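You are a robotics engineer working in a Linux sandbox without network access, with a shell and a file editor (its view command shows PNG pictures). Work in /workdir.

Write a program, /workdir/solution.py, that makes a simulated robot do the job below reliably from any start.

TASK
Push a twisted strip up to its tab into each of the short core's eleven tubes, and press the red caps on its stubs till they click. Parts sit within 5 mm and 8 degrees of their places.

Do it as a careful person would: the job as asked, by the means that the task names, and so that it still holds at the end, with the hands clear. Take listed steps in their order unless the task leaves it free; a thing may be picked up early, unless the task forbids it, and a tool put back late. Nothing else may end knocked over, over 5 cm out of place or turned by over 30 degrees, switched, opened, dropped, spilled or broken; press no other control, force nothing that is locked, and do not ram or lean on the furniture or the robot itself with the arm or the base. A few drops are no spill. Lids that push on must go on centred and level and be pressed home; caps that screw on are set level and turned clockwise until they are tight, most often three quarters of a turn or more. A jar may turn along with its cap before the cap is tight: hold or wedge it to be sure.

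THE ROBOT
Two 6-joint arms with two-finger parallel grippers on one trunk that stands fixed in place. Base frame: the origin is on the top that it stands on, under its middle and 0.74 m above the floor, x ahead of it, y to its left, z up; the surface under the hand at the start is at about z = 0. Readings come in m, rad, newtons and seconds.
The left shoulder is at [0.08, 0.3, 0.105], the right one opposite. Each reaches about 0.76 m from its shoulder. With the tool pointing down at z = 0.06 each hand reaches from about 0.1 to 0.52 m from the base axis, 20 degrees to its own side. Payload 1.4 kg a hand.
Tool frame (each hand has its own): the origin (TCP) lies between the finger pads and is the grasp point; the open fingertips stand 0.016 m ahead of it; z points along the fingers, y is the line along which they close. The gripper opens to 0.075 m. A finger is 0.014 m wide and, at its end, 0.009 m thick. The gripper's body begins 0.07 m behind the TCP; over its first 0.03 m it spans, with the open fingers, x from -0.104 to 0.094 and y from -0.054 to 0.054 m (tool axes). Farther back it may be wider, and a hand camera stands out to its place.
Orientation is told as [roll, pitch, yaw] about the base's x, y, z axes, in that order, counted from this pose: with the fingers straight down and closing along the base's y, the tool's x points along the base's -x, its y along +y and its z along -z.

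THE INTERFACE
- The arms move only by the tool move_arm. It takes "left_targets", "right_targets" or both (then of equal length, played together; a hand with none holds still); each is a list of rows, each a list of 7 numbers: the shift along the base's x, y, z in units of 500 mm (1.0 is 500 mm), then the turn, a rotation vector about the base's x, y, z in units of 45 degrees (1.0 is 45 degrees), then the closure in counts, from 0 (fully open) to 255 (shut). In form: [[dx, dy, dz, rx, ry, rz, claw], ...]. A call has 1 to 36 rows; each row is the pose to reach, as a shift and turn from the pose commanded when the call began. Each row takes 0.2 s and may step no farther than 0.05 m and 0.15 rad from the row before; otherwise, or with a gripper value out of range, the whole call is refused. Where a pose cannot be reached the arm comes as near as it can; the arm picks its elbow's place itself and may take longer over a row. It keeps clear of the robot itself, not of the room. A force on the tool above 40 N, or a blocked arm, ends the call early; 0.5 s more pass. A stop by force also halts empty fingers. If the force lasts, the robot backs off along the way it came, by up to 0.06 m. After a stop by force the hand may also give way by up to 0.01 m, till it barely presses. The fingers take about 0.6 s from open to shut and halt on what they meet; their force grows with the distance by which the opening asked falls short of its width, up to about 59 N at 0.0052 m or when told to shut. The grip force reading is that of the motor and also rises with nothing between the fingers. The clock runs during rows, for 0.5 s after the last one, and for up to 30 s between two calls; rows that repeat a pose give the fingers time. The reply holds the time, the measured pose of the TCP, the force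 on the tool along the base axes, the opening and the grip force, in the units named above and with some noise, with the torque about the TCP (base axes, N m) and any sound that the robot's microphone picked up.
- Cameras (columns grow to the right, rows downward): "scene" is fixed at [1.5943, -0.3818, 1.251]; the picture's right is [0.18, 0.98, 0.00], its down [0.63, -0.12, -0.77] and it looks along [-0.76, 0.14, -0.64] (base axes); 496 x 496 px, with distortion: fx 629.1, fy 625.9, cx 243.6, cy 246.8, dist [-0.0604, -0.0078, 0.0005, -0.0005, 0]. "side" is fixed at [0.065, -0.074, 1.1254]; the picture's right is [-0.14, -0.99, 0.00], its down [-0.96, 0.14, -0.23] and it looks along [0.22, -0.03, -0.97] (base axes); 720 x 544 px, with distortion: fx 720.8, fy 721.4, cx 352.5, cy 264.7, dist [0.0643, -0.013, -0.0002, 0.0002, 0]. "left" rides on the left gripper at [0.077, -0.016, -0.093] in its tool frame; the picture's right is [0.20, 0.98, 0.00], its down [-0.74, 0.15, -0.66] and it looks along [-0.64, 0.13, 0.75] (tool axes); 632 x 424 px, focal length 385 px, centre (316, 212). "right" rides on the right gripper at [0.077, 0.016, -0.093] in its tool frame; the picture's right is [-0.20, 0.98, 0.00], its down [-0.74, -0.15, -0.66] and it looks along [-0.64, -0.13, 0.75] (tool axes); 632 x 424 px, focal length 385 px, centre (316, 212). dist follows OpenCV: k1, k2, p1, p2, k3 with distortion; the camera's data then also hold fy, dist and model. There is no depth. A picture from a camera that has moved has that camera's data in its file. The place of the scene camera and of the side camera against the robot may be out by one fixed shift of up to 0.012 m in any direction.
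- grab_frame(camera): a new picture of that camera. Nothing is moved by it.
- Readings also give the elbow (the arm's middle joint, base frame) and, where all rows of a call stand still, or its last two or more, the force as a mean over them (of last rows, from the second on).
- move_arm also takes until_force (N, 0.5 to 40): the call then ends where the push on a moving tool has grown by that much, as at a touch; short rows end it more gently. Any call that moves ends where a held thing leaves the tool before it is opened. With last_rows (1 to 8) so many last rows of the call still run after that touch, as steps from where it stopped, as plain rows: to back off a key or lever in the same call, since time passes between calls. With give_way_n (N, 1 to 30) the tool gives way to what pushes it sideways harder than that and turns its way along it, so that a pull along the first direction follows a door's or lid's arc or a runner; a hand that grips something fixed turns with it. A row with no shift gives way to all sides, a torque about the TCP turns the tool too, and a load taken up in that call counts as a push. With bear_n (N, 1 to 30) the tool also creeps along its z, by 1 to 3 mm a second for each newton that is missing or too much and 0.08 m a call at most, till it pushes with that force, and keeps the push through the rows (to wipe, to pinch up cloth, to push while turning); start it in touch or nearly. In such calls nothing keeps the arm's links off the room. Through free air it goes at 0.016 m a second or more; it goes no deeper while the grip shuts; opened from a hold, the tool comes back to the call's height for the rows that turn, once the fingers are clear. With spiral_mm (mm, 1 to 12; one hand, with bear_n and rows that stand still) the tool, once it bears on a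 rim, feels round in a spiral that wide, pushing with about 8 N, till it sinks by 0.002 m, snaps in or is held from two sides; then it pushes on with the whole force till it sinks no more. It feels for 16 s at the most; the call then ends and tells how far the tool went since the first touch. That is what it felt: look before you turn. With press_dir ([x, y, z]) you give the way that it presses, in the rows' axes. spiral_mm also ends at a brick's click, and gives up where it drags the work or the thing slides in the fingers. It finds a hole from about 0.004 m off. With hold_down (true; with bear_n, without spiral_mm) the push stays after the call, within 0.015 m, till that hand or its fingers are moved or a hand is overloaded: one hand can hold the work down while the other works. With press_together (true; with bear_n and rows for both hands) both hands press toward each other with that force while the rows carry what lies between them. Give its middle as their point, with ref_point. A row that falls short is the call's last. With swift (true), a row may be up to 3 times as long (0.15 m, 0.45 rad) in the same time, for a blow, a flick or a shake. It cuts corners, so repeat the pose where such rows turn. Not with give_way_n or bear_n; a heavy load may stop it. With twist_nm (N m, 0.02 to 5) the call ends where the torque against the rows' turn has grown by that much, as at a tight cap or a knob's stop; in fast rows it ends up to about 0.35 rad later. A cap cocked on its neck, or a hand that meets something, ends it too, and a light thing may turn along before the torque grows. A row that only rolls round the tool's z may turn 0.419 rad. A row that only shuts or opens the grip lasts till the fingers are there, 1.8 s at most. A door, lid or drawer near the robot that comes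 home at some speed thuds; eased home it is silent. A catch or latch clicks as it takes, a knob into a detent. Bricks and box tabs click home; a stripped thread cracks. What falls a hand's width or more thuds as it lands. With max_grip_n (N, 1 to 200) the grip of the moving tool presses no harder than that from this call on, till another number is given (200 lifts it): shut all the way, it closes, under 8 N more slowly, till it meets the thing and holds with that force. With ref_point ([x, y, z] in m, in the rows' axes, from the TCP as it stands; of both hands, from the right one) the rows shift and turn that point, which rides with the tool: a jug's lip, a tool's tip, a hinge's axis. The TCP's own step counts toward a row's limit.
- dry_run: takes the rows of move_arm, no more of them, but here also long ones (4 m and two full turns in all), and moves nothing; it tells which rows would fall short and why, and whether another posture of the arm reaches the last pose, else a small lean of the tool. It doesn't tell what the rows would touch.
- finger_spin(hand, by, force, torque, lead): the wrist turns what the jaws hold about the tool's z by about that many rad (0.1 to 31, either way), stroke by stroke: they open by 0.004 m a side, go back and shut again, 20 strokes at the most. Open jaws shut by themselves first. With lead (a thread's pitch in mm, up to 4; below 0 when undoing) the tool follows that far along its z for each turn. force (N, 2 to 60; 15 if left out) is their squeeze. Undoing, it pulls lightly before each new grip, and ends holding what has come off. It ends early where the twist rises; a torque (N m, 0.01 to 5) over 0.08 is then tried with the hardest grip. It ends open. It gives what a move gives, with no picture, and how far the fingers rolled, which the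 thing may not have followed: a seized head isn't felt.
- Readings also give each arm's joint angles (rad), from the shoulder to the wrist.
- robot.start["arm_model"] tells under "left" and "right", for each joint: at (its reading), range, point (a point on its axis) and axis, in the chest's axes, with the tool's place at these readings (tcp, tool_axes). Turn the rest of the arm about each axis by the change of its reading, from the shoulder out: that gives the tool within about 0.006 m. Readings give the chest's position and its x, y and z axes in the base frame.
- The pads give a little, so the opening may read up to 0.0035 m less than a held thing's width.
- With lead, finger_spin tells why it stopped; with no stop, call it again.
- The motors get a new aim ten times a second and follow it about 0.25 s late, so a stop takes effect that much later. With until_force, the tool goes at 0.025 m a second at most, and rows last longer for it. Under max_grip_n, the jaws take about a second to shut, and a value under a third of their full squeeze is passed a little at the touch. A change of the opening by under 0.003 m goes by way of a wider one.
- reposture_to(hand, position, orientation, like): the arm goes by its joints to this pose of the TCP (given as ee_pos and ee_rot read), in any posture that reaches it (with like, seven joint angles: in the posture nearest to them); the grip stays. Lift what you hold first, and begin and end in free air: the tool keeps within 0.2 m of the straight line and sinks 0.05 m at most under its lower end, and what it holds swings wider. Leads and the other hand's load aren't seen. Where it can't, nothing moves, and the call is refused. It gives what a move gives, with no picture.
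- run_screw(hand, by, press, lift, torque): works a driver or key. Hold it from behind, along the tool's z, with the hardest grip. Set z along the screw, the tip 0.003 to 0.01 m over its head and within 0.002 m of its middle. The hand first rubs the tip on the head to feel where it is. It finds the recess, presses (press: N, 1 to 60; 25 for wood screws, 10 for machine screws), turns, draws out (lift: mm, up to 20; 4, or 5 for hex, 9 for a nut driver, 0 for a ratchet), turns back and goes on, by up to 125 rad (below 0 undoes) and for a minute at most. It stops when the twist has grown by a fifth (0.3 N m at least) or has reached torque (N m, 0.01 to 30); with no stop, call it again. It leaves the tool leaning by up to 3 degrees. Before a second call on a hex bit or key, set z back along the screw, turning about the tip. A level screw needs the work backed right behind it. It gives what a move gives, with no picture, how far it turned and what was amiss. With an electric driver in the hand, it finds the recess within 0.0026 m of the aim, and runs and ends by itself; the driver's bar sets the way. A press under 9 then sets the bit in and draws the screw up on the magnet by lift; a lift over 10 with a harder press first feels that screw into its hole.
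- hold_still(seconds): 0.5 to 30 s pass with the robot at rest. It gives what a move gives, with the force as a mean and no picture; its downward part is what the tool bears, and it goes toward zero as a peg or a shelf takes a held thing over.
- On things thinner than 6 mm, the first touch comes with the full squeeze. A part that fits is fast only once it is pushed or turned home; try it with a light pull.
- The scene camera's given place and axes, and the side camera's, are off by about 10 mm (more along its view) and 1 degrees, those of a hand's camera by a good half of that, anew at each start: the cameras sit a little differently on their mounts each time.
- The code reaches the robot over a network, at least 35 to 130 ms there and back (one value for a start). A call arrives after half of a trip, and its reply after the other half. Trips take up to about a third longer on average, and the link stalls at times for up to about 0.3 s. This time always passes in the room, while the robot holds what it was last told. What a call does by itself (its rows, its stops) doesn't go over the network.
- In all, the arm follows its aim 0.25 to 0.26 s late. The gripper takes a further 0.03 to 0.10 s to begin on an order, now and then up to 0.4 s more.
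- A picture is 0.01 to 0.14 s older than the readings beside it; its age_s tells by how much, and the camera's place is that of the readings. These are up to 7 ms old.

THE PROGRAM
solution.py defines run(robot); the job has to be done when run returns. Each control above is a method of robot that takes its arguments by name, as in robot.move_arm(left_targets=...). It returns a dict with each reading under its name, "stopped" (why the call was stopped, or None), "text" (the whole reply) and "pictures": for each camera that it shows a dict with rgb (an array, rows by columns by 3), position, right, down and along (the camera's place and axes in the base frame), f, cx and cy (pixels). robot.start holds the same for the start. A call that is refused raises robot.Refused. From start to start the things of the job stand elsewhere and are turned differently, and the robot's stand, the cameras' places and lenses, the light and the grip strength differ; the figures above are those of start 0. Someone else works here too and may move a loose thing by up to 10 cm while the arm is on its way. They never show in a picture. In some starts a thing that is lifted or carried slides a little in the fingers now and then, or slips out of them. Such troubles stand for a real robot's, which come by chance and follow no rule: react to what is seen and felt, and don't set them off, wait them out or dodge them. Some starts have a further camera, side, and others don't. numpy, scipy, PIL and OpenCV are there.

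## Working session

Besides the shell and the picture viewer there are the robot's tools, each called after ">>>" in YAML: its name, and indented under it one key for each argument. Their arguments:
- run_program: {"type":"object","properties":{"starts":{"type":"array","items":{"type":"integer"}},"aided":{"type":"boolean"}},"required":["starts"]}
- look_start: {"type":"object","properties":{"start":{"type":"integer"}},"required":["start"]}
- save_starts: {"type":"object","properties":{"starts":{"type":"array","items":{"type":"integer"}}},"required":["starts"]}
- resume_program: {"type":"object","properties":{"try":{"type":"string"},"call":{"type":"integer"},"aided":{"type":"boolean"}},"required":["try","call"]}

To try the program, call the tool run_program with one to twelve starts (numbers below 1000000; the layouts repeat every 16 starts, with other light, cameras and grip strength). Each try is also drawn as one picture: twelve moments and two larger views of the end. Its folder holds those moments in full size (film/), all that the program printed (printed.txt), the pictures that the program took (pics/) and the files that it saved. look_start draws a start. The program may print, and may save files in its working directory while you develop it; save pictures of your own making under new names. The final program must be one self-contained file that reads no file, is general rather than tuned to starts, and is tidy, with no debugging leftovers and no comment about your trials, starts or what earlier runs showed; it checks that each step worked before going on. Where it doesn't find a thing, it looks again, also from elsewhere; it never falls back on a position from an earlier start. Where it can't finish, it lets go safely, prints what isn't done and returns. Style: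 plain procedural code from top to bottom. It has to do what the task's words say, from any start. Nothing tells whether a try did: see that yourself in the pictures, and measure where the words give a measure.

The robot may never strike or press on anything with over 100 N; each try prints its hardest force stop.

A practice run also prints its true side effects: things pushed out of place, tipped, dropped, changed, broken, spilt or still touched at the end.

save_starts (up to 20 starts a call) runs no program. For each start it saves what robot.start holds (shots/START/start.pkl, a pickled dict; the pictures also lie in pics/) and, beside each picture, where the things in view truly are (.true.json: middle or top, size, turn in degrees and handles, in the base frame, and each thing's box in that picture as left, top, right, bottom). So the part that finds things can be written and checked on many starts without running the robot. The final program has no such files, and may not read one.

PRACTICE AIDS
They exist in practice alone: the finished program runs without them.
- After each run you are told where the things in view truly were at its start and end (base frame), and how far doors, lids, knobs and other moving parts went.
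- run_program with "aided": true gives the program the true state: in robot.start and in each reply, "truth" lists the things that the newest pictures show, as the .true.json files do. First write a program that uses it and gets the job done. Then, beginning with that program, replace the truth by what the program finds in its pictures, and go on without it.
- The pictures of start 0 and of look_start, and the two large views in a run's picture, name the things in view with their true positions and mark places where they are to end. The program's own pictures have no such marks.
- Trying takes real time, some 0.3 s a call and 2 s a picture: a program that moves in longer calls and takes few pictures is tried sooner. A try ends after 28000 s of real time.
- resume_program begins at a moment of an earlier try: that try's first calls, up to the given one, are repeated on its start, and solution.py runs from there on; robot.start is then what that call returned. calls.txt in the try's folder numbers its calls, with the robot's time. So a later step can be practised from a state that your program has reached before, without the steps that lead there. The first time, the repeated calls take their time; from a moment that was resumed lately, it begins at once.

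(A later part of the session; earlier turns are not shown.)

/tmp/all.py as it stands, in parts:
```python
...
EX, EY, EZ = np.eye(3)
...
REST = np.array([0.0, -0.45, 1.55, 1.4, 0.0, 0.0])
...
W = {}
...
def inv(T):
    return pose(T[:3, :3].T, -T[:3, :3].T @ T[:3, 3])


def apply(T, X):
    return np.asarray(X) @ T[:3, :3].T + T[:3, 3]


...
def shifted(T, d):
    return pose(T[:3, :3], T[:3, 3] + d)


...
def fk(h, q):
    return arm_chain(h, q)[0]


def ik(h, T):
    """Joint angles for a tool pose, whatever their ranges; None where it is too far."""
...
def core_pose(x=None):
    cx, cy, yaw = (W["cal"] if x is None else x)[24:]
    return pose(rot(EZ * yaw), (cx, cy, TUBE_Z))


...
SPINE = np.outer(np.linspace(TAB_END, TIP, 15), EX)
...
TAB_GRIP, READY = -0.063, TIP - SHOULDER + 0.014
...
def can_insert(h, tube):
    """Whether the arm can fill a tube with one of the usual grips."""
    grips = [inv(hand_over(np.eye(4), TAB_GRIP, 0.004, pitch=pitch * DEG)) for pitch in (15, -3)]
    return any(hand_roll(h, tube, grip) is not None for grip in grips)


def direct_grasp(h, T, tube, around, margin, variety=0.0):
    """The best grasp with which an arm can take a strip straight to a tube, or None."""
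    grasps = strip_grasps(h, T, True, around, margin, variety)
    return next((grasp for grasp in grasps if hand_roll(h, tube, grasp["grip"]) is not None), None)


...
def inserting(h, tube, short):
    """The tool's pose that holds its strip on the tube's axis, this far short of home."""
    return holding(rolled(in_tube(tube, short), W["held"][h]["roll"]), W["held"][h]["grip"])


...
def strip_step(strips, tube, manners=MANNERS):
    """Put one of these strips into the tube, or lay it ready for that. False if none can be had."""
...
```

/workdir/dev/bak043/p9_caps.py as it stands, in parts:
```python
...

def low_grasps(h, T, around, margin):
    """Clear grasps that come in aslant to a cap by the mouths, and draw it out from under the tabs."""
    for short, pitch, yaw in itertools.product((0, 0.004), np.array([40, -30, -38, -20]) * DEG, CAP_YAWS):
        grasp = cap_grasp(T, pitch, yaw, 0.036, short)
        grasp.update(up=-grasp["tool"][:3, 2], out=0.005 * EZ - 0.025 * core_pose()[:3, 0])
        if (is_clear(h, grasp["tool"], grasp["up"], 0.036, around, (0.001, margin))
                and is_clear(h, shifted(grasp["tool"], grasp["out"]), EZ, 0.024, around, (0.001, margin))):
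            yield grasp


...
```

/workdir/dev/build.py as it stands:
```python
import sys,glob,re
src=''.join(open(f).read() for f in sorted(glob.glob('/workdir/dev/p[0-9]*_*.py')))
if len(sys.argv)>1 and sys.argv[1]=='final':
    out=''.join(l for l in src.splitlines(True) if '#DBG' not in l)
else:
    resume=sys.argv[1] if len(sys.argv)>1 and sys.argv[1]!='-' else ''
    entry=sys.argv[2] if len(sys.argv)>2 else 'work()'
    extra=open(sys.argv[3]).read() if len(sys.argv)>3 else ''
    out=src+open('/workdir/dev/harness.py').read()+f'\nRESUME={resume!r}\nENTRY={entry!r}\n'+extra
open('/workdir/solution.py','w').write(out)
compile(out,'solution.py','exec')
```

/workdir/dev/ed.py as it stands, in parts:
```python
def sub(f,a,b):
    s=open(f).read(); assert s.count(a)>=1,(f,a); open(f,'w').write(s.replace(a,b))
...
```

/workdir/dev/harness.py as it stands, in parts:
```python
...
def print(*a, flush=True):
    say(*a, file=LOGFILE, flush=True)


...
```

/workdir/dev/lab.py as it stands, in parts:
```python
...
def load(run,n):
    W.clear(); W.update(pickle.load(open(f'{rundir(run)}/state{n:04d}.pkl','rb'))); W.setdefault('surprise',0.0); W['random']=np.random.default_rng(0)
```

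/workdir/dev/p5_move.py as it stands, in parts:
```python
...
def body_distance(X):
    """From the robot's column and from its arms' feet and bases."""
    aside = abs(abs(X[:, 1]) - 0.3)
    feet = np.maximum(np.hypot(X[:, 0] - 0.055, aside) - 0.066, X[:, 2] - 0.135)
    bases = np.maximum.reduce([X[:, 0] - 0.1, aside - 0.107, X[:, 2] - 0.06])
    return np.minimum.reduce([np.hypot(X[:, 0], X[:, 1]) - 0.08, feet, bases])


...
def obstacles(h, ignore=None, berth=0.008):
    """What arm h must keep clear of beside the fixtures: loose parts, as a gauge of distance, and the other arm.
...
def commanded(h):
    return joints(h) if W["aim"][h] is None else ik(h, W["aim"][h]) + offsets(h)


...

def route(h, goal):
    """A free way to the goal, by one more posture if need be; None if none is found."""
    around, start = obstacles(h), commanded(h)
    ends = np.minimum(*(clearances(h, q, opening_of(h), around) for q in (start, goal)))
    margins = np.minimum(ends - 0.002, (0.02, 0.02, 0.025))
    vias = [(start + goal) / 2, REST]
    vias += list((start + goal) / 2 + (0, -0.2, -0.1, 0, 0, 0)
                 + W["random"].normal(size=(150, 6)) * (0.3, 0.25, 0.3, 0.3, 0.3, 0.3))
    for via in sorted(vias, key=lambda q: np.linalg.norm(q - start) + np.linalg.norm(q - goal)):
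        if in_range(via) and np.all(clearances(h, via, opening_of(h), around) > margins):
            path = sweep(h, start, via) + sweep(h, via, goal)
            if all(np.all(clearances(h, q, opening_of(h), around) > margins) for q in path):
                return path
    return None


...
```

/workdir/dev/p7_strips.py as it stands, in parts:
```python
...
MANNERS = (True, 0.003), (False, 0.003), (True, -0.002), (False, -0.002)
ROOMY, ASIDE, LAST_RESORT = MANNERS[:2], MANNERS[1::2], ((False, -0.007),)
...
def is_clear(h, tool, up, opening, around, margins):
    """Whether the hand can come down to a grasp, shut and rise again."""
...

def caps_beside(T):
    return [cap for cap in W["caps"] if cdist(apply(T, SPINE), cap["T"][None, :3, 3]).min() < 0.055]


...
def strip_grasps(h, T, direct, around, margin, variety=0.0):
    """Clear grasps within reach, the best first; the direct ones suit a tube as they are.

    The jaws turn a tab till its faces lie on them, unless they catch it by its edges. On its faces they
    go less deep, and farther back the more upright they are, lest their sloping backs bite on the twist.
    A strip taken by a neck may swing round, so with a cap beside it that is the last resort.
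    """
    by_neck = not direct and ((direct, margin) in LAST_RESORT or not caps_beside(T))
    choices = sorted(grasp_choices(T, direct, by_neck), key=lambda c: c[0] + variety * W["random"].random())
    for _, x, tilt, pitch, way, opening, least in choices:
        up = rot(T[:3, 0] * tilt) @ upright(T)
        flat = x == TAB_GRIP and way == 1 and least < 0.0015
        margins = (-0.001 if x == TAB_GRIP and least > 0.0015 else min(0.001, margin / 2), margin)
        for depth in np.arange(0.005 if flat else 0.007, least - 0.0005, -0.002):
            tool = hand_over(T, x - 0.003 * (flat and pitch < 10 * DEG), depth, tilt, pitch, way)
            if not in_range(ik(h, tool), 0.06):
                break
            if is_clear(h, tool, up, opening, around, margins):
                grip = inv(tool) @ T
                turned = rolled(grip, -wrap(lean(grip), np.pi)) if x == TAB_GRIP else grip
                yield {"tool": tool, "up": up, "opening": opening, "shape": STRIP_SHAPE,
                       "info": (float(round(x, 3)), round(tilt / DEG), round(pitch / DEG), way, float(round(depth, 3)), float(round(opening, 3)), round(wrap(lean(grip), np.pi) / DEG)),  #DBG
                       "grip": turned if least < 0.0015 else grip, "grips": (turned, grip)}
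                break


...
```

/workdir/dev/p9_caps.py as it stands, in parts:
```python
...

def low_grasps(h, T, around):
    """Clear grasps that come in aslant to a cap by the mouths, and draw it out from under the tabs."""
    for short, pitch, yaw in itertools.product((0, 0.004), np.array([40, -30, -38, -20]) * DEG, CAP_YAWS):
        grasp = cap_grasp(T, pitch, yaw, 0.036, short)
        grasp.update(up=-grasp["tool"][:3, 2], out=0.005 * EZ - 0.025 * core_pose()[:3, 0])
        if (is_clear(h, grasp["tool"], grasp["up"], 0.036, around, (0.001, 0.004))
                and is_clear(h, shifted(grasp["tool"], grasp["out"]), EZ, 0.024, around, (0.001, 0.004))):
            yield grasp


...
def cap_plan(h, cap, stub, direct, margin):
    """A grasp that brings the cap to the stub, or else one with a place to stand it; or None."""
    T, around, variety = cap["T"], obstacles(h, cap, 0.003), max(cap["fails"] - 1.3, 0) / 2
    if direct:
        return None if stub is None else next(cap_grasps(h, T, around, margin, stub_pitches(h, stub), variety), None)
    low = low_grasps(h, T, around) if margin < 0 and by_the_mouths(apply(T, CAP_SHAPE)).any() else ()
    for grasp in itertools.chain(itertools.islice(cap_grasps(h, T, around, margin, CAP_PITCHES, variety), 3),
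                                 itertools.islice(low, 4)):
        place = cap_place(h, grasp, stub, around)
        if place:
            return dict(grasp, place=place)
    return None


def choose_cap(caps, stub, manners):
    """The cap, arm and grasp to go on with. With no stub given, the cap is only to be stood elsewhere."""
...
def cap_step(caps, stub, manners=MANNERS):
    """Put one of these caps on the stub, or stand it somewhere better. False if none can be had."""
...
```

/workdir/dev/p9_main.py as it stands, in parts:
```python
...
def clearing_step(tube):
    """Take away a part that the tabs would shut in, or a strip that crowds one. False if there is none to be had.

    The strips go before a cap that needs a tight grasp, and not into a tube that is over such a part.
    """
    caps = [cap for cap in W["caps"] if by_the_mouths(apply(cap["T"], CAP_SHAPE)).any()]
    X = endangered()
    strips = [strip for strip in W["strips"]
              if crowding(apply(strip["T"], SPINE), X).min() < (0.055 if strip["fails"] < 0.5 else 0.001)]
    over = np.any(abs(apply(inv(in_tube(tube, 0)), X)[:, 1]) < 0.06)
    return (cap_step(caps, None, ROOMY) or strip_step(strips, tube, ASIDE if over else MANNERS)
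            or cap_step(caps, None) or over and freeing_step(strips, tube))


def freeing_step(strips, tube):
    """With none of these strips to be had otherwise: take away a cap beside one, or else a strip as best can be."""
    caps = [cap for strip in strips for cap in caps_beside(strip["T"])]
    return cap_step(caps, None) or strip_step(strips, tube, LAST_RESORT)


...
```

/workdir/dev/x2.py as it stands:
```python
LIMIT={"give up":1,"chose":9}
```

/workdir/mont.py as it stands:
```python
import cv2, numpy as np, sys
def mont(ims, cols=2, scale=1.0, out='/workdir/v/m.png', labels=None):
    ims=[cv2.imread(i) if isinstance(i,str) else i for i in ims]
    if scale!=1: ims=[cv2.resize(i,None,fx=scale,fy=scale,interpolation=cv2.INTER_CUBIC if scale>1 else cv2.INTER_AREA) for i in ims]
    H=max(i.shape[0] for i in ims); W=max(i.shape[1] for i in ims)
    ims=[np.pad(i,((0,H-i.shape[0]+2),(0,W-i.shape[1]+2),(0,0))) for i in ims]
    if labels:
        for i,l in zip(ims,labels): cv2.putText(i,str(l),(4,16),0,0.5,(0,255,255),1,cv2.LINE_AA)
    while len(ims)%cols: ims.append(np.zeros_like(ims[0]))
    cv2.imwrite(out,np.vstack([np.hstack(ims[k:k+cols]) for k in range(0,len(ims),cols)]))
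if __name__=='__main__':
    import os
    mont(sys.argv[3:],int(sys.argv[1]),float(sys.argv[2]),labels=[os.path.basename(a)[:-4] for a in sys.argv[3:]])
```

```bash
cd /workdir/dev; cat ed.py; cat > /tmp/e1.py <<'E'
from ed import *
sub('p5_move.py','''def route(h, goal):
    """A free way to the goal, by one more posture if need be; None if none is found."""
    around, start = obstacles(h), commanded(h)
''','''def way_cost(h, a, b):
    """The length of a way. It counts more where a held part is over the core or next to the robot's body."""
    held, length = W["held"][h], np.linalg.norm(b - a)
    if held is None:
        return length
    X = np.array([apply(fk(h, q), held["grip"][:3, 3]) for q in np.linspace(a, b, 9)]) * (1, 1, 0)
    x, y, _ = apply(inv(core_pose()), X).T
    depth = np.maximum(np.minimum(x + 0.06, 0.25 - abs(y)), 0.07 - body_distance(X))
    return length * (1 + 6 * np.clip(depth / 0.05, 0, 1).mean())


def route(h, goal):
    """A free way to the goal, by one more posture if need be; None if none is found."""
    around, start = obstacles(h), commanded(h)
''')
sub('p5_move.py','key=lambda q: np.linalg.norm(q - start) + np.linalg.norm(q - goal)','key=lambda q: way_cost(h, start, q) + way_cost(h, q, goal)')
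sub('p7_strips.py','''def caps_beside(T):
    return [cap for cap in W["caps"] if cdist(apply(T, SPINE), cap["T"][None, :3, 3]).min() < 0.055]
''','''def caps_beside(T, caps, within=0.055):
    return [cap for cap in caps if cdist(apply(T, SPINE), cap["T"][None, :3, 3]).min() < within]
''')
sub('p7_strips.py','not caps_beside(T))','not caps_beside(T, W["caps"]))')
sub('p9_main.py','caps_beside(strip["T"])]','caps_beside(strip["T"], W["caps"])]')
sub('p9_main.py','''    The strips go before a cap that needs a tight grasp, and not into a tube that is over such a part.
''','''    The strips go before a cap that needs a tight grasp, unless they lie so near it that they could
    knock it under the core; and they don't go into a tube that is over such a part.
''')
sub('p9_main.py','''    return (cap_step(caps, None, ROOMY) or strip_step(strips, tube, ASIDE if over else MANNERS)
            or cap_step(caps, None) or over and freeing_step(strips, tube))
''','''    manners = ASIDE if over else MANNERS
    apart = [strip for strip in strips if not caps_beside(strip["T"], caps, 0.032)]
    hemmed = [cap for strip in strips for cap in caps_beside(strip["T"], caps, 0.032) if cap["fails"] < 3]
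    return (cap_step(caps, None, ROOMY) or strip_step(apart, tube, manners)
            or cap_step(hemmed, None, MANNERS + LAST_RESORT) or hemmed != strips and strip_step(strips, tube, manners)
            or cap_step(caps, None) or over and freeing_step(strips, tube))
''')
sub('p9_main.py','''or hemmed != strips and strip_step(strips, tube, manners)''','''or strip_step(strips, tube, manners)''')
sub('p9_caps.py','def low_grasps(h, T, around):','def low_grasps(h, T, around, margin):')
sub('p9_caps.py','''0.036, around, (0.001, 0.004))
                and is_clear(h, shifted(grasp["tool"], grasp["out"]), EZ, 0.024, around, (0.001, 0.004))):''','''0.036, around, (0.001, margin))
                and is_clear(h, shifted(grasp["tool"], grasp["out"]), EZ, 0.024, around, (0.001, margin))):''')
sub('p9_caps.py','low_grasps(h, T, around) if','low_grasps(h, T, around, margin + 0.006) if')
E
PYTHONPATH=.:$PYTHONPATH python /tmp/e1.py; cat > /tmp/t5.py <<'E'
from lab import *
class R:
    def dry_run(s,**k): return {'text':''}
rng=np.random.default_rng(1)
cnt={}
for trial in range(16):
    load('048_start195',169); W['robot']=R(); W['random']=rng
    st=[s for s in W['strips'] if abs(s['T'][1,3]+0.163)<0.01][0]
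    d=rng.normal(size=2)*0.004
    st['T'][:2,3]=(0.322,-0.163)+d+rng.normal(size=2)*0.001
    cap=min(W['caps'],key=lambda c:-c['T'][0,3]); cap['T'][:2,3]=np.array((0.339,-0.087))+d
    out=[]
    for m in (MANNERS,MANNERS+LAST_RESORT):
        t=time.time(); j=choose_cap([cap],None,m); out.append((j and (j[1],j[2]['info'],'out' in j[2]),round(time.time()-t,1)))
    print((d*1000).round(),out)
E
PYTHONPATH=.:$PYTHONPATH python /tmp/t5.py
```

```text
def sub(f,a,b):
    s=open(f).read(); assert s.count(a)>=1,(f,a); open(f,'w').write(s.replace(a,b))
def between(f,a,b,new):
    s=open(f).read(); i=s.index(a); j=s.index(b,i) if b else len(s); open(f,'w').write(s[:i]+new+s[j:])
[1. 3.] [(('right', (40, 0, 0.046, 0.0), False), 1.8), (('right', (40, 0, 0.046, 0.0), False), 1.8)]
[-2. -4.] [(('right', (40, 0, 0.046, 0.0), False), 1.8), (('right', (40, 0, 0.046, 0.0), False), 2.0)]
[-5. -9.] [(('right', (40, -15, 0.046, 0.0), False), 2.1), (('right', (40, -15, 0.046, 0.0), False), 2.1)]
[2. 0.] [(('right', (40, 0, 0.046, 0.0), False), 1.8), (('right', (40, 0, 0.046, 0.0), False), 1.5)]
[0. 1.] [(('right', (40, 0, 0.046, 0.0), False), 1.5), (('right', (40, 0, 0.046, 0.0), False), 1.5)]
[-3. -1.] [(('right', (40, 0, 0.046, 0.0), False), 1.5), (('right', (40, 0, 0.046, 0.0), False), 1.6)]
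[ 0. -4.] [(('right', (40, 0, 0.046, 0.0), False), 1.4), (('right', (40, 0, 0.046, 0.0), False), 1.8)]
[2. 2.] [(('right', (40, 0, 0.046, 0.0), False), 1.7), (('right', (40, 0, 0.046, 0.0), False), 2.0)]
[5. 1.] [(('right', (40, 0, 0.046, 0.0), False), 1.7), (('right', (40, 0, 0.046, 0.0), False), 2.1)]
[2. 2.] [(('right', (40, 0, 0.046, 0.0), False), 1.6), (('right', (40, 0, 0.046, 0.0), False), 1.9)]
[ 4. -3.] [(('right', (40, 0, 0.046, 0.0), False), 1.8), (('right', (40, 0, 0.046, 0.0), False), 1.8)]
[-1. -4.] [(('right', (40, 0, 0.046, 0.0), False), 1.8), (('right', (40, 0, 0.046, 0.0), False), 1.8)]
[ 3. -5.] [(('right', (40, 0, 0.046, 0.0), False), 2.0), (('right', (40, 0, 0.046, 0.0), False), 1.8)]
[1. 2.] [(('right', (40, 0, 0.046, 0.0), False), 2.0), (('right', (40, 0, 0.046, 0.0), False), 1.9)]
[-1. -4.] [(('right', (40, 0, 0.046, 0.0), False), 1.7), (('right', (40, 0, 0.046, 0.0), False), 1.9)]
[-2.  2.] [(('right', (40, 0, 0.046, 0.0), False), 1.6), (('right', (40, 0, 0.046, 0.0), False), 1.8)]
```

```bash
cd /workdir/dev; echo 'LIMIT["chose"] = 8' > /tmp/x2.py; python build.py - 'work()' /tmp/x2.py
```

```text
(no output)
```

>>> run_program:
  starts: [227,243,259,275,291,307]
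  aided: true

```text
start 227: the program ran to its end; ended at 538 s after 291 calls; force stops 0; side effects: none; picture: runs/052_start227/film.png
truly, at the start (base frame, m): tabbed strip middle [0.282, 0.034, 0.009], turned 175.0 degrees; tabbed strip middle [0.257, 0.003, 0.009], turned -18.0 degrees; tabbed strip middle [0.285, 0.257, 0.027], turned -24.0 degrees; tabbed strip middle [0.344, 0.415, 0.009], turned -33.0 degrees; tabbed strip middle [0.191, 0.168, 0.009], turned -149.0 degrees; tabbed strip middle [0.359, 0.162, 0.03], turned 0.0 degrees; tabbed strip middle [0.359, -0.274, 0.03], turned 0.0 degrees; tabbed strip middle [0.207, -0.321, 0.013], turned 146.0 degrees; tabbed strip middle [0.221, -0.136, 0.01], turned -63.0 degrees; tabbed strip middle [0.322, -0.163, 0.009], turned 91.0 degrees; tabbed strip middle [0.325, -0.483, 0.01], turned -9.0 degrees; red dust cap middle [0.339, -0.087, 0.01], turned -2.0 degrees; red dust cap middle [0.293, -0.222, 0.01], turned 101.0 degrees; leaflet middle [0.632, -0.05, 0.133], turned -89.0 degrees
truly, at the end (base frame, m): tabbed strip middle [0.277, -0.008, 0.01], turned 76.0 degrees; tabbed strip middle [0.187, 0.057, 0.009], turned 58.0 degrees; tabbed strip middle [0.285, 0.257, 0.027], turned -24.0 degrees; tabbed strip middle [0.344, 0.415, 0.009], turned -33.0 degrees; tabbed strip middle [0.191, 0.168, 0.009], turned -149.0 degrees; tabbed strip middle [0.359, 0.162, 0.03], turned 0.0 degrees; tabbed strip middle [0.409, -0.167, 0.043], turned 0.0 degrees; tabbed strip middle [0.207, -0.321, 0.013], turned 146.0 degrees; tabbed strip middle [0.168, -0.441, 0.01], turned -111.0 degrees; tabbed strip middle [0.213, -0.126, 0.01], turned 98.0 degrees; tabbed strip middle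 [0.409, -0.195, 0.043], turned 0.0 degrees; red dust cap middle [0.214, 0.018, 0.01], turned 69.0 degrees; red dust cap middle [0.244, 0.07, 0.01], turned 37.0 degrees; leaflet middle [0.632, -0.05, 0.133], turned -89.0 degrees

start 243: the program ran to its end; ended at 561 s after 286 calls; force stops 0; side effects: none; picture: runs/052_start243/film.png
truly, at the start (base frame, m): tabbed strip middle [0.282, 0.034, 0.009], turned 175.0 degrees; tabbed strip middle [0.257, 0.003, 0.009], turned -18.0 degrees; tabbed strip middle [0.285, 0.257, 0.027], turned -24.0 degrees; tabbed strip middle [0.344, 0.415, 0.009], turned -33.0 degrees; tabbed strip middle [0.191, 0.168, 0.009], turned -149.0 degrees; tabbed strip middle [0.359, 0.162, 0.03], turned 0.0 degrees; tabbed strip middle [0.359, -0.274, 0.03], turned 0.0 degrees; tabbed strip middle [0.207, -0.321, 0.013], turned 146.0 degrees; tabbed strip middle [0.221, -0.136, 0.01], turned -63.0 degrees; tabbed strip middle [0.322, -0.163, 0.009], turned 91.0 degrees; tabbed strip middle [0.325, -0.483, 0.01], turned -9.0 degrees; red dust cap middle [0.339, -0.087, 0.01], turned -2.0 degrees; red dust cap middle [0.293, -0.222, 0.01], turned 101.0 degrees; leaflet middle [0.632, -0.05, 0.133], turned -89.0 degrees
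truly, at the end (base frame, m): tabbed strip middle [0.23, 0.057, 0.009], turned 118.0 degrees; tabbed strip middle [0.182, -0.149, 0.01], turned 110.0 degrees; tabbed strip middle [0.285, 0.257, 0.027], turned -24.0 degrees; tabbed strip middle [0.344, 0.415, 0.009], turned -33.0 degrees; tabbed strip middle [0.191, 0.168, 0.009], turned -149.0 degrees; tabbed strip middle [0.359, 0.162, 0.03], turned 0.0 degrees; tabbed strip middle [0.359, -0.274, 0.03], turned 0.0 degrees; tabbed strip middle [0.207, -0.321, 0.013], turned 146.0 degrees; tabbed strip middle [0.274, -0.12, 0.01], turned 63.0 degrees; tabbed strip middle [0.176, -0.052, 0.01], turned 123.0 degrees; tabbed strip middle [0.409, -0.195, 0.043], turned -1.0 degrees; red dust cap middle [0.195, -0.442, 0.01], turned -106.0 degrees; red dust cap middle [0.169, 0.038, 0.01], turned -27.0 degrees; leaflet middle [0.632, -0.05, 0.133], turned -89.0 degrees

start 259: the program ran to its end; ended at 533 s after 302 calls; force stops 0; side effects: none; picture: runs/052_start259/film.png
truly, at the start (base frame, m): tabbed strip middle [0.282, 0.034, 0.009], turned 175.0 degrees; tabbed strip middle [0.257, 0.003, 0.009], turned -18.0 degrees; tabbed strip middle [0.285, 0.257, 0.027], turned -24.0 degrees; tabbed strip middle [0.344, 0.415, 0.009], turned -33.0 degrees; tabbed strip middle [0.191, 0.168, 0.009], turned -149.0 degrees; tabbed strip middle [0.359, 0.162, 0.03], turned 0.0 degrees; tabbed strip middle [0.359, -0.274, 0.03], turned 0.0 degrees; tabbed strip middle [0.207, -0.321, 0.013], turned 146.0 degrees; tabbed strip middle [0.221, -0.136, 0.01], turned -63.0 degrees; tabbed strip middle [0.322, -0.163, 0.009], turned 91.0 degrees; tabbed strip middle [0.325, -0.483, 0.01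], turned -9.0 degrees; red dust cap middle [0.339, -0.087, 0.01], turned -2.0 degrees; red dust cap middle [0.293, -0.222, 0.01], turned 101.0 degrees; leaflet middle [0.632, -0.05, 0.133], turned -89.0 degrees
truly, at the end (base frame, m): tabbed strip middle [0.194, 0.065, 0.009], turned 59.0 degrees; tabbed strip middle [0.266, 0.027, 0.01], turned 82.0 degrees; tabbed strip middle [0.285, 0.257, 0.027], turned -24.0 degrees; tabbed strip middle [0.344, 0.415, 0.009], turned -33.0 degrees; tabbed strip middle [0.191, 0.168, 0.009], turned -149.0 degrees; tabbed strip middle [0.359, 0.162, 0.03], turned 0.0 degrees; tabbed strip middle [0.359, -0.274, 0.03], turned 0.0 degrees; tabbed strip middle [0.207, -0.321, 0.013], turned 146.0 degrees; tabbed strip middle [0.168, -0.439, 0.01], turned -112.0 degrees; tabbed strip middle [0.285, -0.031, 0.01], turned 79.0 degrees; tabbed strip middle [0.409, -0.195, 0.043], turned 0.0 degrees; red dust cap middle [0.246, -0.154, 0.01], turned -34.0 degrees; red dust cap middle [0.201, -0.008, 0.01], turned 110.0 degrees; leaflet middle [0.632, -0.05, 0.133], turned -89.0 degrees

start 275: the program ran to its end; ended at 493 s after 266 calls; force stops 0; side effects: none; picture: runs/052_start275/film.png
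truly, at the start (base frame, m): tabbed strip middle [0.282, 0.034, 0.009], turned 175.0 degrees; tabbed strip middle [0.257, 0.003, 0.009], turned -18.0 degrees; tabbed strip middle [0.285, 0.257, 0.027], turned -24.0 degrees; tabbed strip middle [0.344, 0.415, 0.009], turned -33.0 degrees; tabbed strip middle [0.191, 0.168, 0.009], turned -149.0 degrees; tabbed strip middle [0.359, 0.162, 0.03], turned 0.0 degrees; tabbed strip middle [0.359, -0.274, 0.03], turned 0.0 degrees; tabbed strip middle [0.207, -0.321, 0.013], turned 146.0 degrees; tabbed strip middle [0.221, -0.136, 0.01], turned -63.0 degrees; tabbed strip middle [0.322, -0.163, 0.009], turned 91.0 degrees; tabbed strip middle [0.325, -0.483, 0.01], turned -9.0 degrees; red dust cap middle [0.339, -0.087, 0.01], turned -2.0 degrees; red dust cap middle [0.293, -0.222, 0.01], turned 101.0 degrees; leaflet middle [0.632, -0.05, 0.133], turned -89.0 degrees
truly, at the end (base frame, m): tabbed strip middle [0.154, -0.438, 0.01], turned -125.0 degrees; tabbed strip middle [0.177, 0.046, 0.01], turned 75.0 degrees; tabbed strip middle [0.285, 0.257, 0.027], turned -24.0 degrees; tabbed strip middle [0.344, 0.415, 0.009], turned -33.0 degrees; tabbed strip middle [0.191, 0.168, 0.009], turned -149.0 degrees; tabbed strip middle [0.359, 0.162, 0.03], turned 0.0 degrees; tabbed strip middle [0.359, -0.274, 0.03], turned 0.0 degrees; tabbed strip middle [0.207, -0.321, 0.013], turned 146.0 degrees; tabbed strip middle [0.181, -0.139, 0.01], turned 111.0 degrees; tabbed strip middle [0.311, -0.157, 0.009], turned 105.0 degrees; tabbed strip middle [0.325, -0.483, 0.01], turned -9.0 degrees; red dust cap middle [0.244, 0.08, 0.01], turned -5.0 degrees; red dust cap middle [0.293, -0.222, 0.01], turned 101.0 degrees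; leaflet middle [0.632, -0.05, 0.133], turned -89.0 degrees

start 291: the program ran to its end; ended at 519 s after 282 calls; force stops 0; side effects: none; picture: runs/052_start291/film.png
truly, at the start (base frame, m): tabbed strip middle [0.282, 0.034, 0.009], turned 175.0 degrees; tabbed strip middle [0.257, 0.003, 0.009], turned -18.0 degrees; tabbed strip middle [0.285, 0.257, 0.027], turned -24.0 degrees; tabbed strip middle [0.344, 0.415, 0.009], turned -33.0 degrees; tabbed strip middle [0.191, 0.168, 0.009], turned -149.0 degrees; tabbed strip middle [0.359, 0.162, 0.03], turned 0.0 degrees; tabbed strip middle [0.359, -0.274, 0.03], turned 0.0 degrees; tabbed strip middle [0.207, -0.321, 0.013], turned 146.0 degrees; tabbed strip middle [0.221, -0.136, 0.01], turned -63.0 degrees; tabbed strip middle [0.322, -0.163, 0.009], turned 91.0 degrees; tabbed strip middle [0.325, -0.483, 0.01], turned -9.0 degrees; red dust cap middle [0.339, -0.087, 0.01], turned -2.0 degrees; red dust cap middle [0.293, -0.222, 0.01], turned 101.0 degrees; leaflet middle [0.632, -0.05, 0.133], turned -89.0 degrees
truly, at the end (base frame, m): tabbed strip middle [0.212, -0.065, 0.01], turned 119.0 degrees; tabbed strip middle [0.233, 0.041, 0.009], turned -27.0 degrees; tabbed strip middle [0.285, 0.257, 0.027], turned -24.0 degrees; tabbed strip middle [0.344, 0.415, 0.009], turned -33.0 degrees; tabbed strip middle [0.191, 0.168, 0.009], turned -149.0 degrees; tabbed strip middle [0.359, 0.162, 0.03], turned 0.0 degrees; tabbed strip middle [0.359, -0.274, 0.03], turned 0.0 degrees; tabbed strip middle [0.207, -0.321, 0.013], turned 146.0 degrees; tabbed strip middle [0.16, -0.109, 0.01], turned 115.0 degrees; tabbed strip middle [0.282, -0.111, 0.009], turned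 76.0 degrees; tabbed strip middle [0.409, -0.195, 0.043], turned 0.0 degrees; red dust cap middle [0.285, 0.084, 0.01], turned 8.0 degrees; red dust cap middle [0.221, 0.105, 0.01], turned -10.0 degrees; leaflet middle [0.632, -0.05, 0.133], turned -89.0 degrees

start 307: the program ran to its end; ended at 471 s after 269 calls; force stops 0; side effects: none; picture: runs/052_start307/film.png
truly, at the start (base frame, m): tabbed strip middle [0.282, 0.034, 0.009], turned 175.0 degrees; tabbed strip middle [0.257, 0.003, 0.009], turned -18.0 degrees; tabbed strip middle [0.285, 0.257, 0.027], turned -24.0 degrees; tabbed strip middle [0.344, 0.415, 0.009], turned -33.0 degrees; tabbed strip middle [0.191, 0.168, 0.009], turned -149.0 degrees; tabbed strip middle [0.359, 0.162, 0.03], turned 0.0 degrees; tabbed strip middle [0.359, -0.274, 0.03], turned 0.0 degrees; tabbed strip middle [0.207, -0.321, 0.013], turned 146.0 degrees; tabbed strip middle [0.221, -0.136, 0.01], turned -63.0 degrees; tabbed strip middle [0.322, -0.163, 0.009], turned 91.0 degrees; tabbed strip middle [0.325, -0.483, 0.01], turned -9.0 degrees; red dust cap middle [0.339, -0.087, 0.01], turned -2.0 degrees; red dust cap middle [0.293, -0.222, 0.01], turned 101.0 degrees; leaflet middle [0.632, -0.05, 0.133], turned -89.0 degrees
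truly, at the end (base frame, m): tabbed strip middle [0.202, 0.049, 0.009], turned 62.0 degrees; tabbed strip middle [0.231, -0.004, 0.01], turned 51.0 degrees; tabbed strip middle [0.285, 0.257, 0.027], turned -24.0 degrees; tabbed strip middle [0.344, 0.415, 0.009], turned -33.0 degrees; tabbed strip middle [0.191, 0.168, 0.009], turned -149.0 degrees; tabbed strip middle [0.359, 0.162, 0.03], turned 0.0 degrees; tabbed strip middle [0.359, -0.274, 0.03], turned 0.0 degrees; tabbed strip middle [0.207, -0.321, 0.013], turned 146.0 degrees; tabbed strip middle [0.215, -0.449, 0.009], turned -91.0 degrees; tabbed strip middle [0.312, -0.166, 0.009], turned 95.0 degrees; tabbed strip middle [0.325, -0.483, 0.01], turned -9.0 degrees; red dust cap middle [0.272, -0.061, 0.01], turned 3.0 degrees; red dust cap middle [0.196, -0.127, 0.01], turned -11.0 degrees; leaflet middle [0.632, -0.05, 0.133], turned -89.0 degrees
```

```bash
cd /workdir/dev; for s in 227 243 259 275 291 307; do echo "== $s"; grep -E "^[0-9]+ (chose|plan|shut|laid|give)" ../runs/052_start$s/dbg.txt | sed -E 's/^([0-9]+) chose/\n\1 chose/' | awk '/^$/{printf "\n"; next} {$1=""; printf "%s |", substr($0,1,62)}' | cut -c1-250; echo; done
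```

```text
== 227

 chose 10 left [0.261,0.006,0.009] -19.13 52.56 True | plan -0.000533 (0.005, 0, 5, 1, 0.007, 0.027, 46) True | shut 0.0082 55.9 True [-1.1,-0.2,-2.4,0.2,-0.2,0.2] | laid [0.191,0.059,0.007] 56.4 45.85 0.0082 |
 chose 10 left [0.289,0.033,0.009] 174.3 47.07 True | plan -0.0003626 (0.005, 0, 5, -1, 0.007, 0.027, 47) True | shut 0.0082 56.5 True [-0.6,-0.2,-1.3,-0.1,0.0,0.1] | laid [0.297,0.026,0.007] 75.42 47.22 0.0079 |
 chose 10 right [0.226,-0.134,0.011] -62.14 0.6787 True | plan 0.0005395 (-0.063, 0, 15, -1, 0.007, 0.014, 1) True | shut 0.001 56 True [-0.56,0.361,0.718,-0.293,0.046,-0.119] | laid [0.171,-0.439,0.01] -110.9 8.906e-13 0.0006 |
 chose 10 left [0.297,0.026,0.007] 75.42 47.22 True | plan -0.001512 (-0.063, 8, 15, -1, 0.005, 0.029, 38) True | shut 0.0007 56.1 True [-0.9,-0.0,-2.7,0.3,-0.2,0.1] | laid [0.282,-0.009,0.01] 75.96 -3.308e-13 0.0007 |
 chose cap None right [0.342,-0.089,0.01] True | plan -0.0008085 (40, 0, 0.046, 0.0) True | shut 0.0227 56.5 True [-1.8,-1.2,-4.4,0.4,-0.3,-0.3] | laid [0.225,0.028,0.009] 77.23 0 0.0224 |
 chose cap None right [0.3,-0.222,0.01] True | plan -0.0007273 (10, 75, 0.036, 0.0) True | shut 0.023 56.2 True [-0.298,-0.225,0.081,-0.056,-0.071,0.016 | laid [0.251,0.072,0.009] 10.94 0 0.023 |
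 chose 10 right [0.328,-0.149,0.01] 98.01 -48.62 True | plan -6.61e-05 (-0.063, -24, 5, 1, 0.001, 0.022, -19) True | shut 0.0006 56.4 True [-0.9,-3.9,-1.8,0.6,0.3,0.1] | laid [0.219,-0.122,0.01] 98.3 -5.852e-13 0.0006 |
 chose 10 right [0.328,-0.486,0.011] -9.283 1.363 False | plan -0.001459 (-0.063, 0, 15, 1, 0.005, 0.015, -2) False | shut 0.0012 55.8 True [0.6,-0.1,1.8,-0.0,-0.0,0.2] |
 chose 9 right [0.364,-0.274,0.03] -0.1223 1.395 False | plan -0.001278 (-0.063, 0, 15, 1, 0.001, 0.014, -1) False | shut 0.0007 56 True [-0.498,0.424,-0.128,0.161,0.191,0.123] |

== 243

 chose 10 left [0.261,0.005,0.011] -16.93 46.79 True | plan 0.000462 (0.005, 0, 15, 1, 0.003, 0.027, 46) True | shut 0.0074 55.4 True [-0.5,-1.3,2.2,0.6,-0.4,-0.0] | laid [0.17,-0.059,0.007] 27.37 45.86 0.0073 |
 chose 10 left [0.288,0.033,0.009] 174.8 47.11 True | plan 0.0003655 (0.005, 0, 5, -1, 0.007, 0.027, 47) True | shut 0.008 55.7 True [-0.3,0.1,-2.3,-0.4,0.1,0.1] | laid [0.236,0.058,0.007] 119 47.14 0.0078 |
 chose 10 right [0.225,-0.136,0.014] -62.05 -2.075 True | plan 0.0006675 (-0.063, 0, 15, -1, 0.007, 0.014, 1) True | shut 0.0009 55.6 True [-0.491,-0.616,0.69,-0.102,-0.156,0.069 | laid [0.199,-0.157,0.01] 105.2 8.906e-13 0.0009 |
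 chose 10 right [0.199,-0.157,0.01] 105.2 8.906e-13 True | plan -0.0003879 (-0.063, 0, 15, 1, 0.005, 0.014, 0) True | shut 0.0007 56.3 True [0.429,-0.885,0.781,-0.143,0.049,0.13] | laid [0.28,-0.114,0.01] 64.09 1.272e-12 0.0007 |
 chose 10 right [0.164,-0.055,0.009] 24.04 47.73 True | plan 0.001666 (-0.063, 24, 15, 1, 0.001, 0.023, 23) True | shut 0.0008 55.7 True [-3.1,4.9,-4.4,-1.0,-0.7,-0.0] | laid [0.188,-0.148,0.01] 110.9 -2.544e-14 0.0008 |
 chose cap None right [0.344,-0.083,0.01] True | plan -0.0004814 (40, 0, 0.046, 0.0) True | shut 0.0229 55.8 True [-1.7,1.0,-5.8,0.4,-0.4,-0.0] | laid [0.198,-0.436,0.009] -104 0 0.0229 |
 chose cap None right [0.298,-0.221,0.01] True | plan -0.0007655 (10, 90, 0.046, 0.0) True | shut 0.0225 55.7 True [0.2,-0.4,2.6,0.2,-0.2,0.3] | laid [0.175,0.042,0.009] -37.96 0 0.0225 |
 chose 10 right [0.326,-0.165,0.009] 90.91 -76.37 True | plan -0.002384 (-0.063, -24, -3, 1, 0.001, 0.024, -23) True | shut 0.0006 56.2 True [-0.6,-8.1,-6.0,1.1,-0.1,-0.3] | laid [0.181,-0.048,0.01] 124 -1.45e-12 0.0006 |
 chose 10 right [0.325,-0.482,0.011] -9.707 3.532 False | plan -0.0008133 (-0.063, 0, 15, 1, 0.005, 0.014, 0) False | shut 0.0008 55.1 True [-0.26,-0.38,0.815,-0.019,-0.114,0.039] |

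== 259

 chose 10 left [0.263,0.005,0.01] -17.17 52.08 True | plan -7.088e-05 (0.005, 0, 5, 1, 0.007, 0.027, 46) True | shut 0.0081 56.2 True [-0.7,0.1,-2.2,-0.0,-0.1,0.1] | laid [0.221,-0.037,0.007] 17.28 45.73 0.0077 |
 chose 10 left [0.288,0.034,0.009] 174.5 46.61 True | plan 9.83e-05 (0.045, 0, 5, -1, 0.007, 0.027, 47) True | shut 0.0075 56.3 True [-0.0,0.6,-2.2,-0.0,0.3,0.3] | laid [0.2,0.066,0.007] 59.35 46.86 0.0074 |
 chose 10 right [0.227,-0.138,0.011] -62.55 0.2886 True | plan 0.00115 (-0.063, 0, 15, -1, 0.007, 0.014, 0) True | shut 0.001 56.5 True [0.601,-0.415,0.089,-0.361,-0.174,-0.093 | laid [0.171,-0.439,0.01] -110.9 -6.107e-13 0.001 |
 chose 10 right [0.219,-0.035,0.009] 17.27 55.35 True | plan 0.0009334 (-0.063, 24, -3, 1, 0.001, 0.028, 35) True | shut 0.0007 56 True [-1.0,5.5,-7.2,-1.9,0.2,0.3] | laid [0.266,-0.052,0.01] 51.73 -1.527e-13 0.0007 |
 chose cap None right [0.344,-0.082,0.01] True | plan -0.0006885 (40, 0, 0.046, 0.0) True | shut 0.0229 55.9 True [-3.0,-0.4,-3.1,0.2,-0.5,-0.0] | laid [0.251,-0.15,0.009] -31.47 0 0.0227 |
 chose 10 right [0.286,-0.028,0.01] 51.87 33.13 True | plan -0.002166 (-0.063, 0, 15, 1, 0.005, 0.015, -2) True | shut 0.001 55.8 True [-1.1,-0.4,-1.2,-0.0,0.3,-0.1] | laid [0.272,0.032,0.01] 82.24 1.145e-13 0.001 |
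 chose cap None right [0.299,-0.221,0.01] True | plan -0.0006649 (10, 90, 0.036, 0.0) True | shut 0.0227 55.8 True [-0.7,-0.6,1.6,0.1,-0.1,-0.3] | laid [0.208,-0.005,0.009] 98.23 0 0.0227 |
 chose 10 right [0.329,-0.154,0.01] 96.42 -46.74 True | plan -0.001625 (-0.063, -16, 15, 1, 0.001, 0.026, -31) True | shut 0.0007 55.4 True [-1.5,-3.5,-2.7,0.2,-0.1,-0.2] | laid [0.293,-0.028,0.01] 78.51 -3.562e-12 0.0007 |
 chose 10 right [0.329,-0.483,0.01] -8.972 1.85 False | plan -0.001688 (-0.063, 0, 15, 1, 0.005, 0.015, -2) False | shut 0.0008 55.9 True [0.8,-0.4,1.1,0.1,0.1,0.2] |

== 275

 chose 10 left [0.264,0.005,0.012] -16.51 53.83 True | plan -0.0001705 (0.005, 0, 5, 1, 0.007, 0.02, 46) True | shut 0.007 55.7 True [-0.6,0.4,-3.5,0.1,0.2,-0.1] | laid [0.169,-0.057,0.007] 44.94 46.36 0.0074 |
 chose 10 left [0.289,0.034,0.009] 174.4 47.48 True | plan 3.218e-05 (0.005, 0, 5, -1, 0.007, 0.027, 47) True | shut 0.0079 56.3 True [-0.3,0.239,-0.254,-0.236,0.096,0.025] | laid [0.242,0.029,0.007] 113.4 46.91 0.0079 |
 chose 10 right [0.229,-0.137,0.011] -62.12 -0.5896 True | plan 0.0008316 (-0.063, 0, 15, -1, 0.007, 0.014, -1) True | shut 0.001 56.3 True [-0.264,0.96,0.445,-0.244,-0.313,0.214] | laid [0.202,-0.176,0.01] 101.5 6.616e-13 0.001 |
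 chose 10 left [0.241,0.035,0.009] 113 46.75 True | plan 0.0006696 (-0.063, 16, 15, -1, 0.001, 0.026, 30) True | shut 0.0007 56 True [-0.3,-0.8,-1.9,0.1,-0.3,-0.2] | laid [0.26,-0.01,0.01] 85.74 4.834e-13 0.0007 |
 chose 10 right [0.202,-0.176,0.01] 101.5 6.616e-13 True | plan -8.686e-05 (-0.063, 0, 15, 1, 0.005, 0.014, 0) True | shut 0.0008 56.1 True [-0.607,-0.086,0.464,0.081,-0.102,-0.37 | laid [0.275,-0.018,0.01] 63.77 2.57e-12 0.0008 |
 chose 10 right [0.164,-0.05,0.009] 41.27 48.24 True | plan 0.0008344 (-0.063, 24, 5, 1, 0.001, 0.024, 24) True | shut 0.0008 56 True [-0.5,1.7,-6.8,-0.5,-0.1,0.4] | laid [0.183,0.051,0.01] 75.79 2.544e-14 0.0008 |
 chose 10 right [0.295,-0.0,0.005] 59.51 -65.26 True | plan 0.0007253 (-0.063, 0, 15, 1, 0.005, 0.018, 10) True | shut 0.0017 56.4 True [-0.6,0.4,2.9,0.4,0.3,-0.2] | laid [0.184,-0.135,0.01] 113.4 3.791e-12 0.0014 |
 chose 10 right [0.253,-0.009,0.01] 98.4 77.61 True | plan -0.0005687 (-0.063, -8, 15, 1, 0.003, 0.035, 84) True | shut 0.001 56.1 True [-1.8,2.2,-3.5,-0.5,-0.0,0.3] | laid [0.157,-0.435,0.007] -124.3 84.38 0.001 |
 chose cap None right [0.345,-0.084,0.01] True | plan -0.0009273 (40, 0, 0.046, 0.0) True | shut 0.0225 55.6 True [-0.045,0.449,0.261,0.155,-0.453,0.071] | laid [0.249,0.084,0.009] -3.564 0 0.0225 |

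== 291

 chose 10 left [0.287,0.038,0.009] 175.1 43.72 True | plan 0.0001742 (0.006, 0, 5, -1, 0.007, 0.027, 47) True | shut 0.008 56.1 True [-0.066,0.334,-0.123,0.267,-0.28,0.003] | laid [0.238,-0.075,0.007] 119.7 47.45 0.0077 |
 chose 10 left [0.258,0.007,0.009] -17.92 46.99 True | plan 0.0006374 (0.005, 0, 5, 1, 0.007, 0.027, 46) True | shut 0.0077 55.8 True [-0.7,-1.4,-0.5,0.3,-0.1,-0.1] | laid [0.239,0.041,0.007] -27.14 45.56 0.0077 |
 chose 10 right [0.222,-0.132,0.011] -62.22 2.064 True | plan 0.0006771 (-0.063, 0, 15, -1, 0.007, 0.014, 0) True | shut 0.0012 55.9 True [0.428,-0.373,0.865,-0.015,0.199,0.287] | laid [0.188,-0.148,0.01] 110.9 1.03e-12 0.0012 |
 chose 10 right [0.237,-0.072,0.01] 119.7 47.24 True | plan -9.277e-05 (-0.063, 8, 15, 1, 0.003, 0.029, 39) True | shut 0.0008 56 True [-1.2,0.9,-3.8,-0.0,-0.1,0.3] | laid [0.217,-0.059,0.01] 118.7 -1.527e-13 0.0008 |
 chose 10 right [0.182,-0.129,0.011] -68.71 -37.98 True | plan 0.000164 (-0.063, 0, 15, 1, 0.005, 0.015, 3) True | shut 0.0008 55.9 True [-0.194,0.114,-0.848,-0.077,-0.028,0.02 | laid [0.165,-0.106,0.01] 115.4 1.399e-13 0.0008 |
 chose cap None right [0.345,-0.081,0.01] True | plan -0.0004392 (40, 0, 0.046, 0.0) True | shut 0.0226 55.4 True [-3.5,-0.4,-3.3,0.2,-0.6,0.2] | laid [0.289,0.091,0.009] 9.964 0 0.0226 |
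 chose cap None right [0.299,-0.22,0.01] True | plan -0.0003138 (10, 90, 0.046, 0.0) True | shut 0.0226 56 True [-0.511,0.139,-0.573,0.039,0.286,-0.007] | laid [0.226,0.11,0.009] -21.76 0 0.0226 |
 chose 10 right [0.324,-0.16,0.009] 91.5 -75.99 True | plan -0.0007291 (-0.063, -8, 15, 1, 0.003, 0.035, 83) True | shut 0.0225 55.9 True [-0.8,-0.7,-2.1,0.1,0.2,0.4] | laid [0.285,-0.108,0.007] 76.26 83.02 0.0223 |
 chose 10 right [0.327,-0.484,0.01] -9.244 0.3298 False | plan -0.001117 (-0.063, 0, 15, 1, 0.005, 0.015, -2) False | shut 0.0008 56 True [0.022,-0.135,-0.944,0.336,0.026,-0.118] |

== 307

 chose 10 left [0.264,0.008,0.009] -18.21 45.34 True | plan 0.0002204 (-0.063, 0, -3, 1, 0.001, 0.031, 45) True | shut 0.0012 55.8 True [0.0,0.3,-2.5,-0.3,0.5,-0.1] | laid [0.242,-0.071,0.01] 45.26 1.272e-14 0.0011 |
 chose 10 left [0.288,0.033,0.009] 174 47.2 True |
 chose 10 left [0.29,0.047,0.009] 174.7 -46.8 True | plan -8.267e-05 (0.025, 0, 5, -1, 0.007, 0.027, -47) True | shut 0.0079 56.1 True [-0.5,-1.5,-0.9,0.1,-0.3,-0.0] | laid [0.207,0.049,0.007] 62.31 -46.97 0.0078 |
 chose 10 right [0.251,-0.075,0.013] 40.46 -0.4782 True | plan 0.001161 (-0.063, 0, 15, 1, 0.005, 0.015, -3) True | shut 0.001 56.4 True [0.7,0.5,3.6,0.1,0.2,-0.3] | laid [0.198,-0.171,0.01] 101.1 -1.053e-11 0.001 |
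 chose 10 right [0.249,-0.124,0.01] -71.37 60.52 True |
 chose 10 right [0.277,-0.136,0.01] -51.09 72.61 True | plan 0.0001118 (-0.063, -8, 15, 1, 0.005, 0.035, 81) True | shut 0.0221 55.9 True [-0.3,1.2,-2.7,-0.3,0.1,0.2] | laid [0.219,-0.447,0.007] -89.42 81.07 0.0222 |
 chose 10 right [0.196,-0.173,0.011] 100.7 0.413 True | plan 0.0003 (-0.063, 0, 15, 1, 0.005, 0.014, 0) True | shut 0.0013 55.9 True [0.2,0.0,2.3,0.0,-0.0,0.1] | laid [0.237,0.002,0.01] 51.17 1.527e-13 0.0009 |
 chose cap None right [0.343,-0.084,0.01] True | plan -0.0004468 (40, 0, 0.046, 0.0) True | shut 0.0226 55.8 True [0.007,0.949,-0.862,-0.154,-0.129,0.08] | laid [0.276,-0.055,0.009] 4.743 0 0.0226 |
 chose cap None right [0.298,-0.221,0.01] True | plan -0.0006037 (10, 120, 0.046, 0.0) True | shut 0.0227 56.3 True [0.5,-2.6,-1.0,1.0,0.1,-0.2] | laid [0.199,-0.124,0.009] 5.835 0 0.0224 |
```

```bash
cd /workdir/dev; cat > /tmp/t6.py <<'E'
from lab import *
import glob
class R:
    def dry_run(s,**k): return {'text':''}
def over(h,path):
    X=np.array([apply(fk(h,q),W['held'][h]['grip'][:3,3]) for q in path]); x,y,z=apply(inv(core_pose()),X).T
    return int(np.sum((x>-0.02)&(abs(y)<0.2))),len(path),round(float(x[abs(y)<0.2].max(initial=-1)),3),round(float(X[:,2].max()),2)
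new=way_cost
old=lambda h,a,b: np.linalg.norm(b-a)
for run in sorted(glob.glob('/workdir/runs/048_start*'))[:5]:
    n=int(sorted(glob.glob(run+'/state*'))[0][-8:-4]); load(run.split('/')[-1],n); W['robot']=R()
    for s in W['strips']:
        if s['T'][0,3]<0.3 or abs(s['T'][1,3]-core_pose()[1,3])<0.2: continue
        h='left' if s['T'][1,3]>0 else 'right'
        tube=5 if can_insert(h,5) else (1 if h=='left' else 9)
        g=direct_grasp(h,s['T'],tube,obstacles(h,s),0.003)
        if not g: continue
        W['held'][h]=g; g['roll']=0
        start=ik(h,shifted(g['tool'],0.08*EZ)); goal=ik(h,shifted(inserting(h,tube,READY+0.005),0.03*EZ))
        keep=commanded; commanded=lambda h_:start
        kb=arm_balls
        out=[]
        oj=joints; joints=lambda h_: REST
        for f in (old,new):
            way_cost=f; t=time.time(); p=route(h,goal); out.append((p and over(h,p),round(time.time()-t,2)))
        commanded=keep; joints=oj; W['held'][h]=None
        print(run[-3:],h,s['T'][:2,3],out)
E
PYTHONPATH=.:$PYTHONPATH python /tmp/t6.py
```

```text
192 right [ 0.343 -0.547] [((4, 29, 0.032, 0.34), 1.48), ((2, 24, -0.0, 0.24), 0.87)]
192 right [ 0.358 -0.429] [((2, 26, -0.014, 0.17), 1.0), ((0, 25, -0.048, 0.18), 1.02)]
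192 right [ 0.358 -0.396] [((3, 26, -0.002, 0.2), 0.89), ((0, 26, -0.025, 0.22), 0.86)]
192 right [ 0.382 -0.33 ] [((1, 24, -0.008, 0.19), 1.05), ((0, 24, -0.033, 0.2), 0.84)]
193 right [ 0.366 -0.388] [((2, 25, 0.001, 0.29), 1.09), ((0, 25, -0.052, 0.2), 0.54)]
193 right [ 0.364 -0.354] [((0, 25, -0.061, 0.18), 0.56), ((0, 23, -0.05, 0.16), 0.58)]
193 left [0.321 0.368] [((0, 16, -0.062, 0.1), 0.42), ((0, 14, -0.075, 0.11), 0.42)]
194 right [ 0.405 -0.498] [((0, 24, -0.057, 0.14), 0.55), ((0, 24, -0.077, 0.14), 0.5)]
194 right [ 0.36  -0.279] [((0, 23, -0.059, 0.14), 0.54), ((0, 23, -0.071, 0.14), 0.53)]
194 right [ 0.361 -0.312] [((0, 22, -0.089, 0.13), 0.49), ((0, 24, -0.069, 0.15), 0.57)]
194 left [0.361 0.164] [((0, 14, -0.063, 0.11), 0.48), ((0, 21, -0.04, 0.27), 0.55)]
194 left [0.359 0.229] [((0, 18, -0.035, 0.11), 0.78), ((0, 15, -0.063, 0.16), 0.65)]
194 left [0.409 0.331] [((0, 13, -0.022, 0.11), 0.68), ((0, 15, -0.036, 0.14), 0.63)]
195 right [ 0.328 -0.485] [((0, 25, -0.079, 0.15), 0.69), ((0, 26, -0.057, 0.19), 0.66)]
195 right [ 0.365 -0.274] [((0, 25, -0.059, 0.14), 0.48), ((0, 25, -0.051, 0.15), 0.78)]
195 left [0.364 0.164] [((0, 16, -0.048, 0.1), 0.71), ((0, 14, -0.043, 0.12), 0.75)]
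195 left [0.349 0.418] [((0, 17, -0.052, 0.14), 0.57), ((0, 13, -0.034, 0.13), 0.66)]
197 right [ 0.32  -0.349] [((0, 27, -0.067, 0.14), 0.8), ((0, 27, -0.08, 0.14), 0.79)]
197 right [ 0.324 -0.255] [((0, 27, -0.073, 0.14), 0.75), ((0, 26, -0.06, 0.15), 0.61)]
197 left [0.315 0.484] [((0, 20, -0.062, 0.1), 0.88), ((0, 19, -0.061, 0.13), 0.84)]
```

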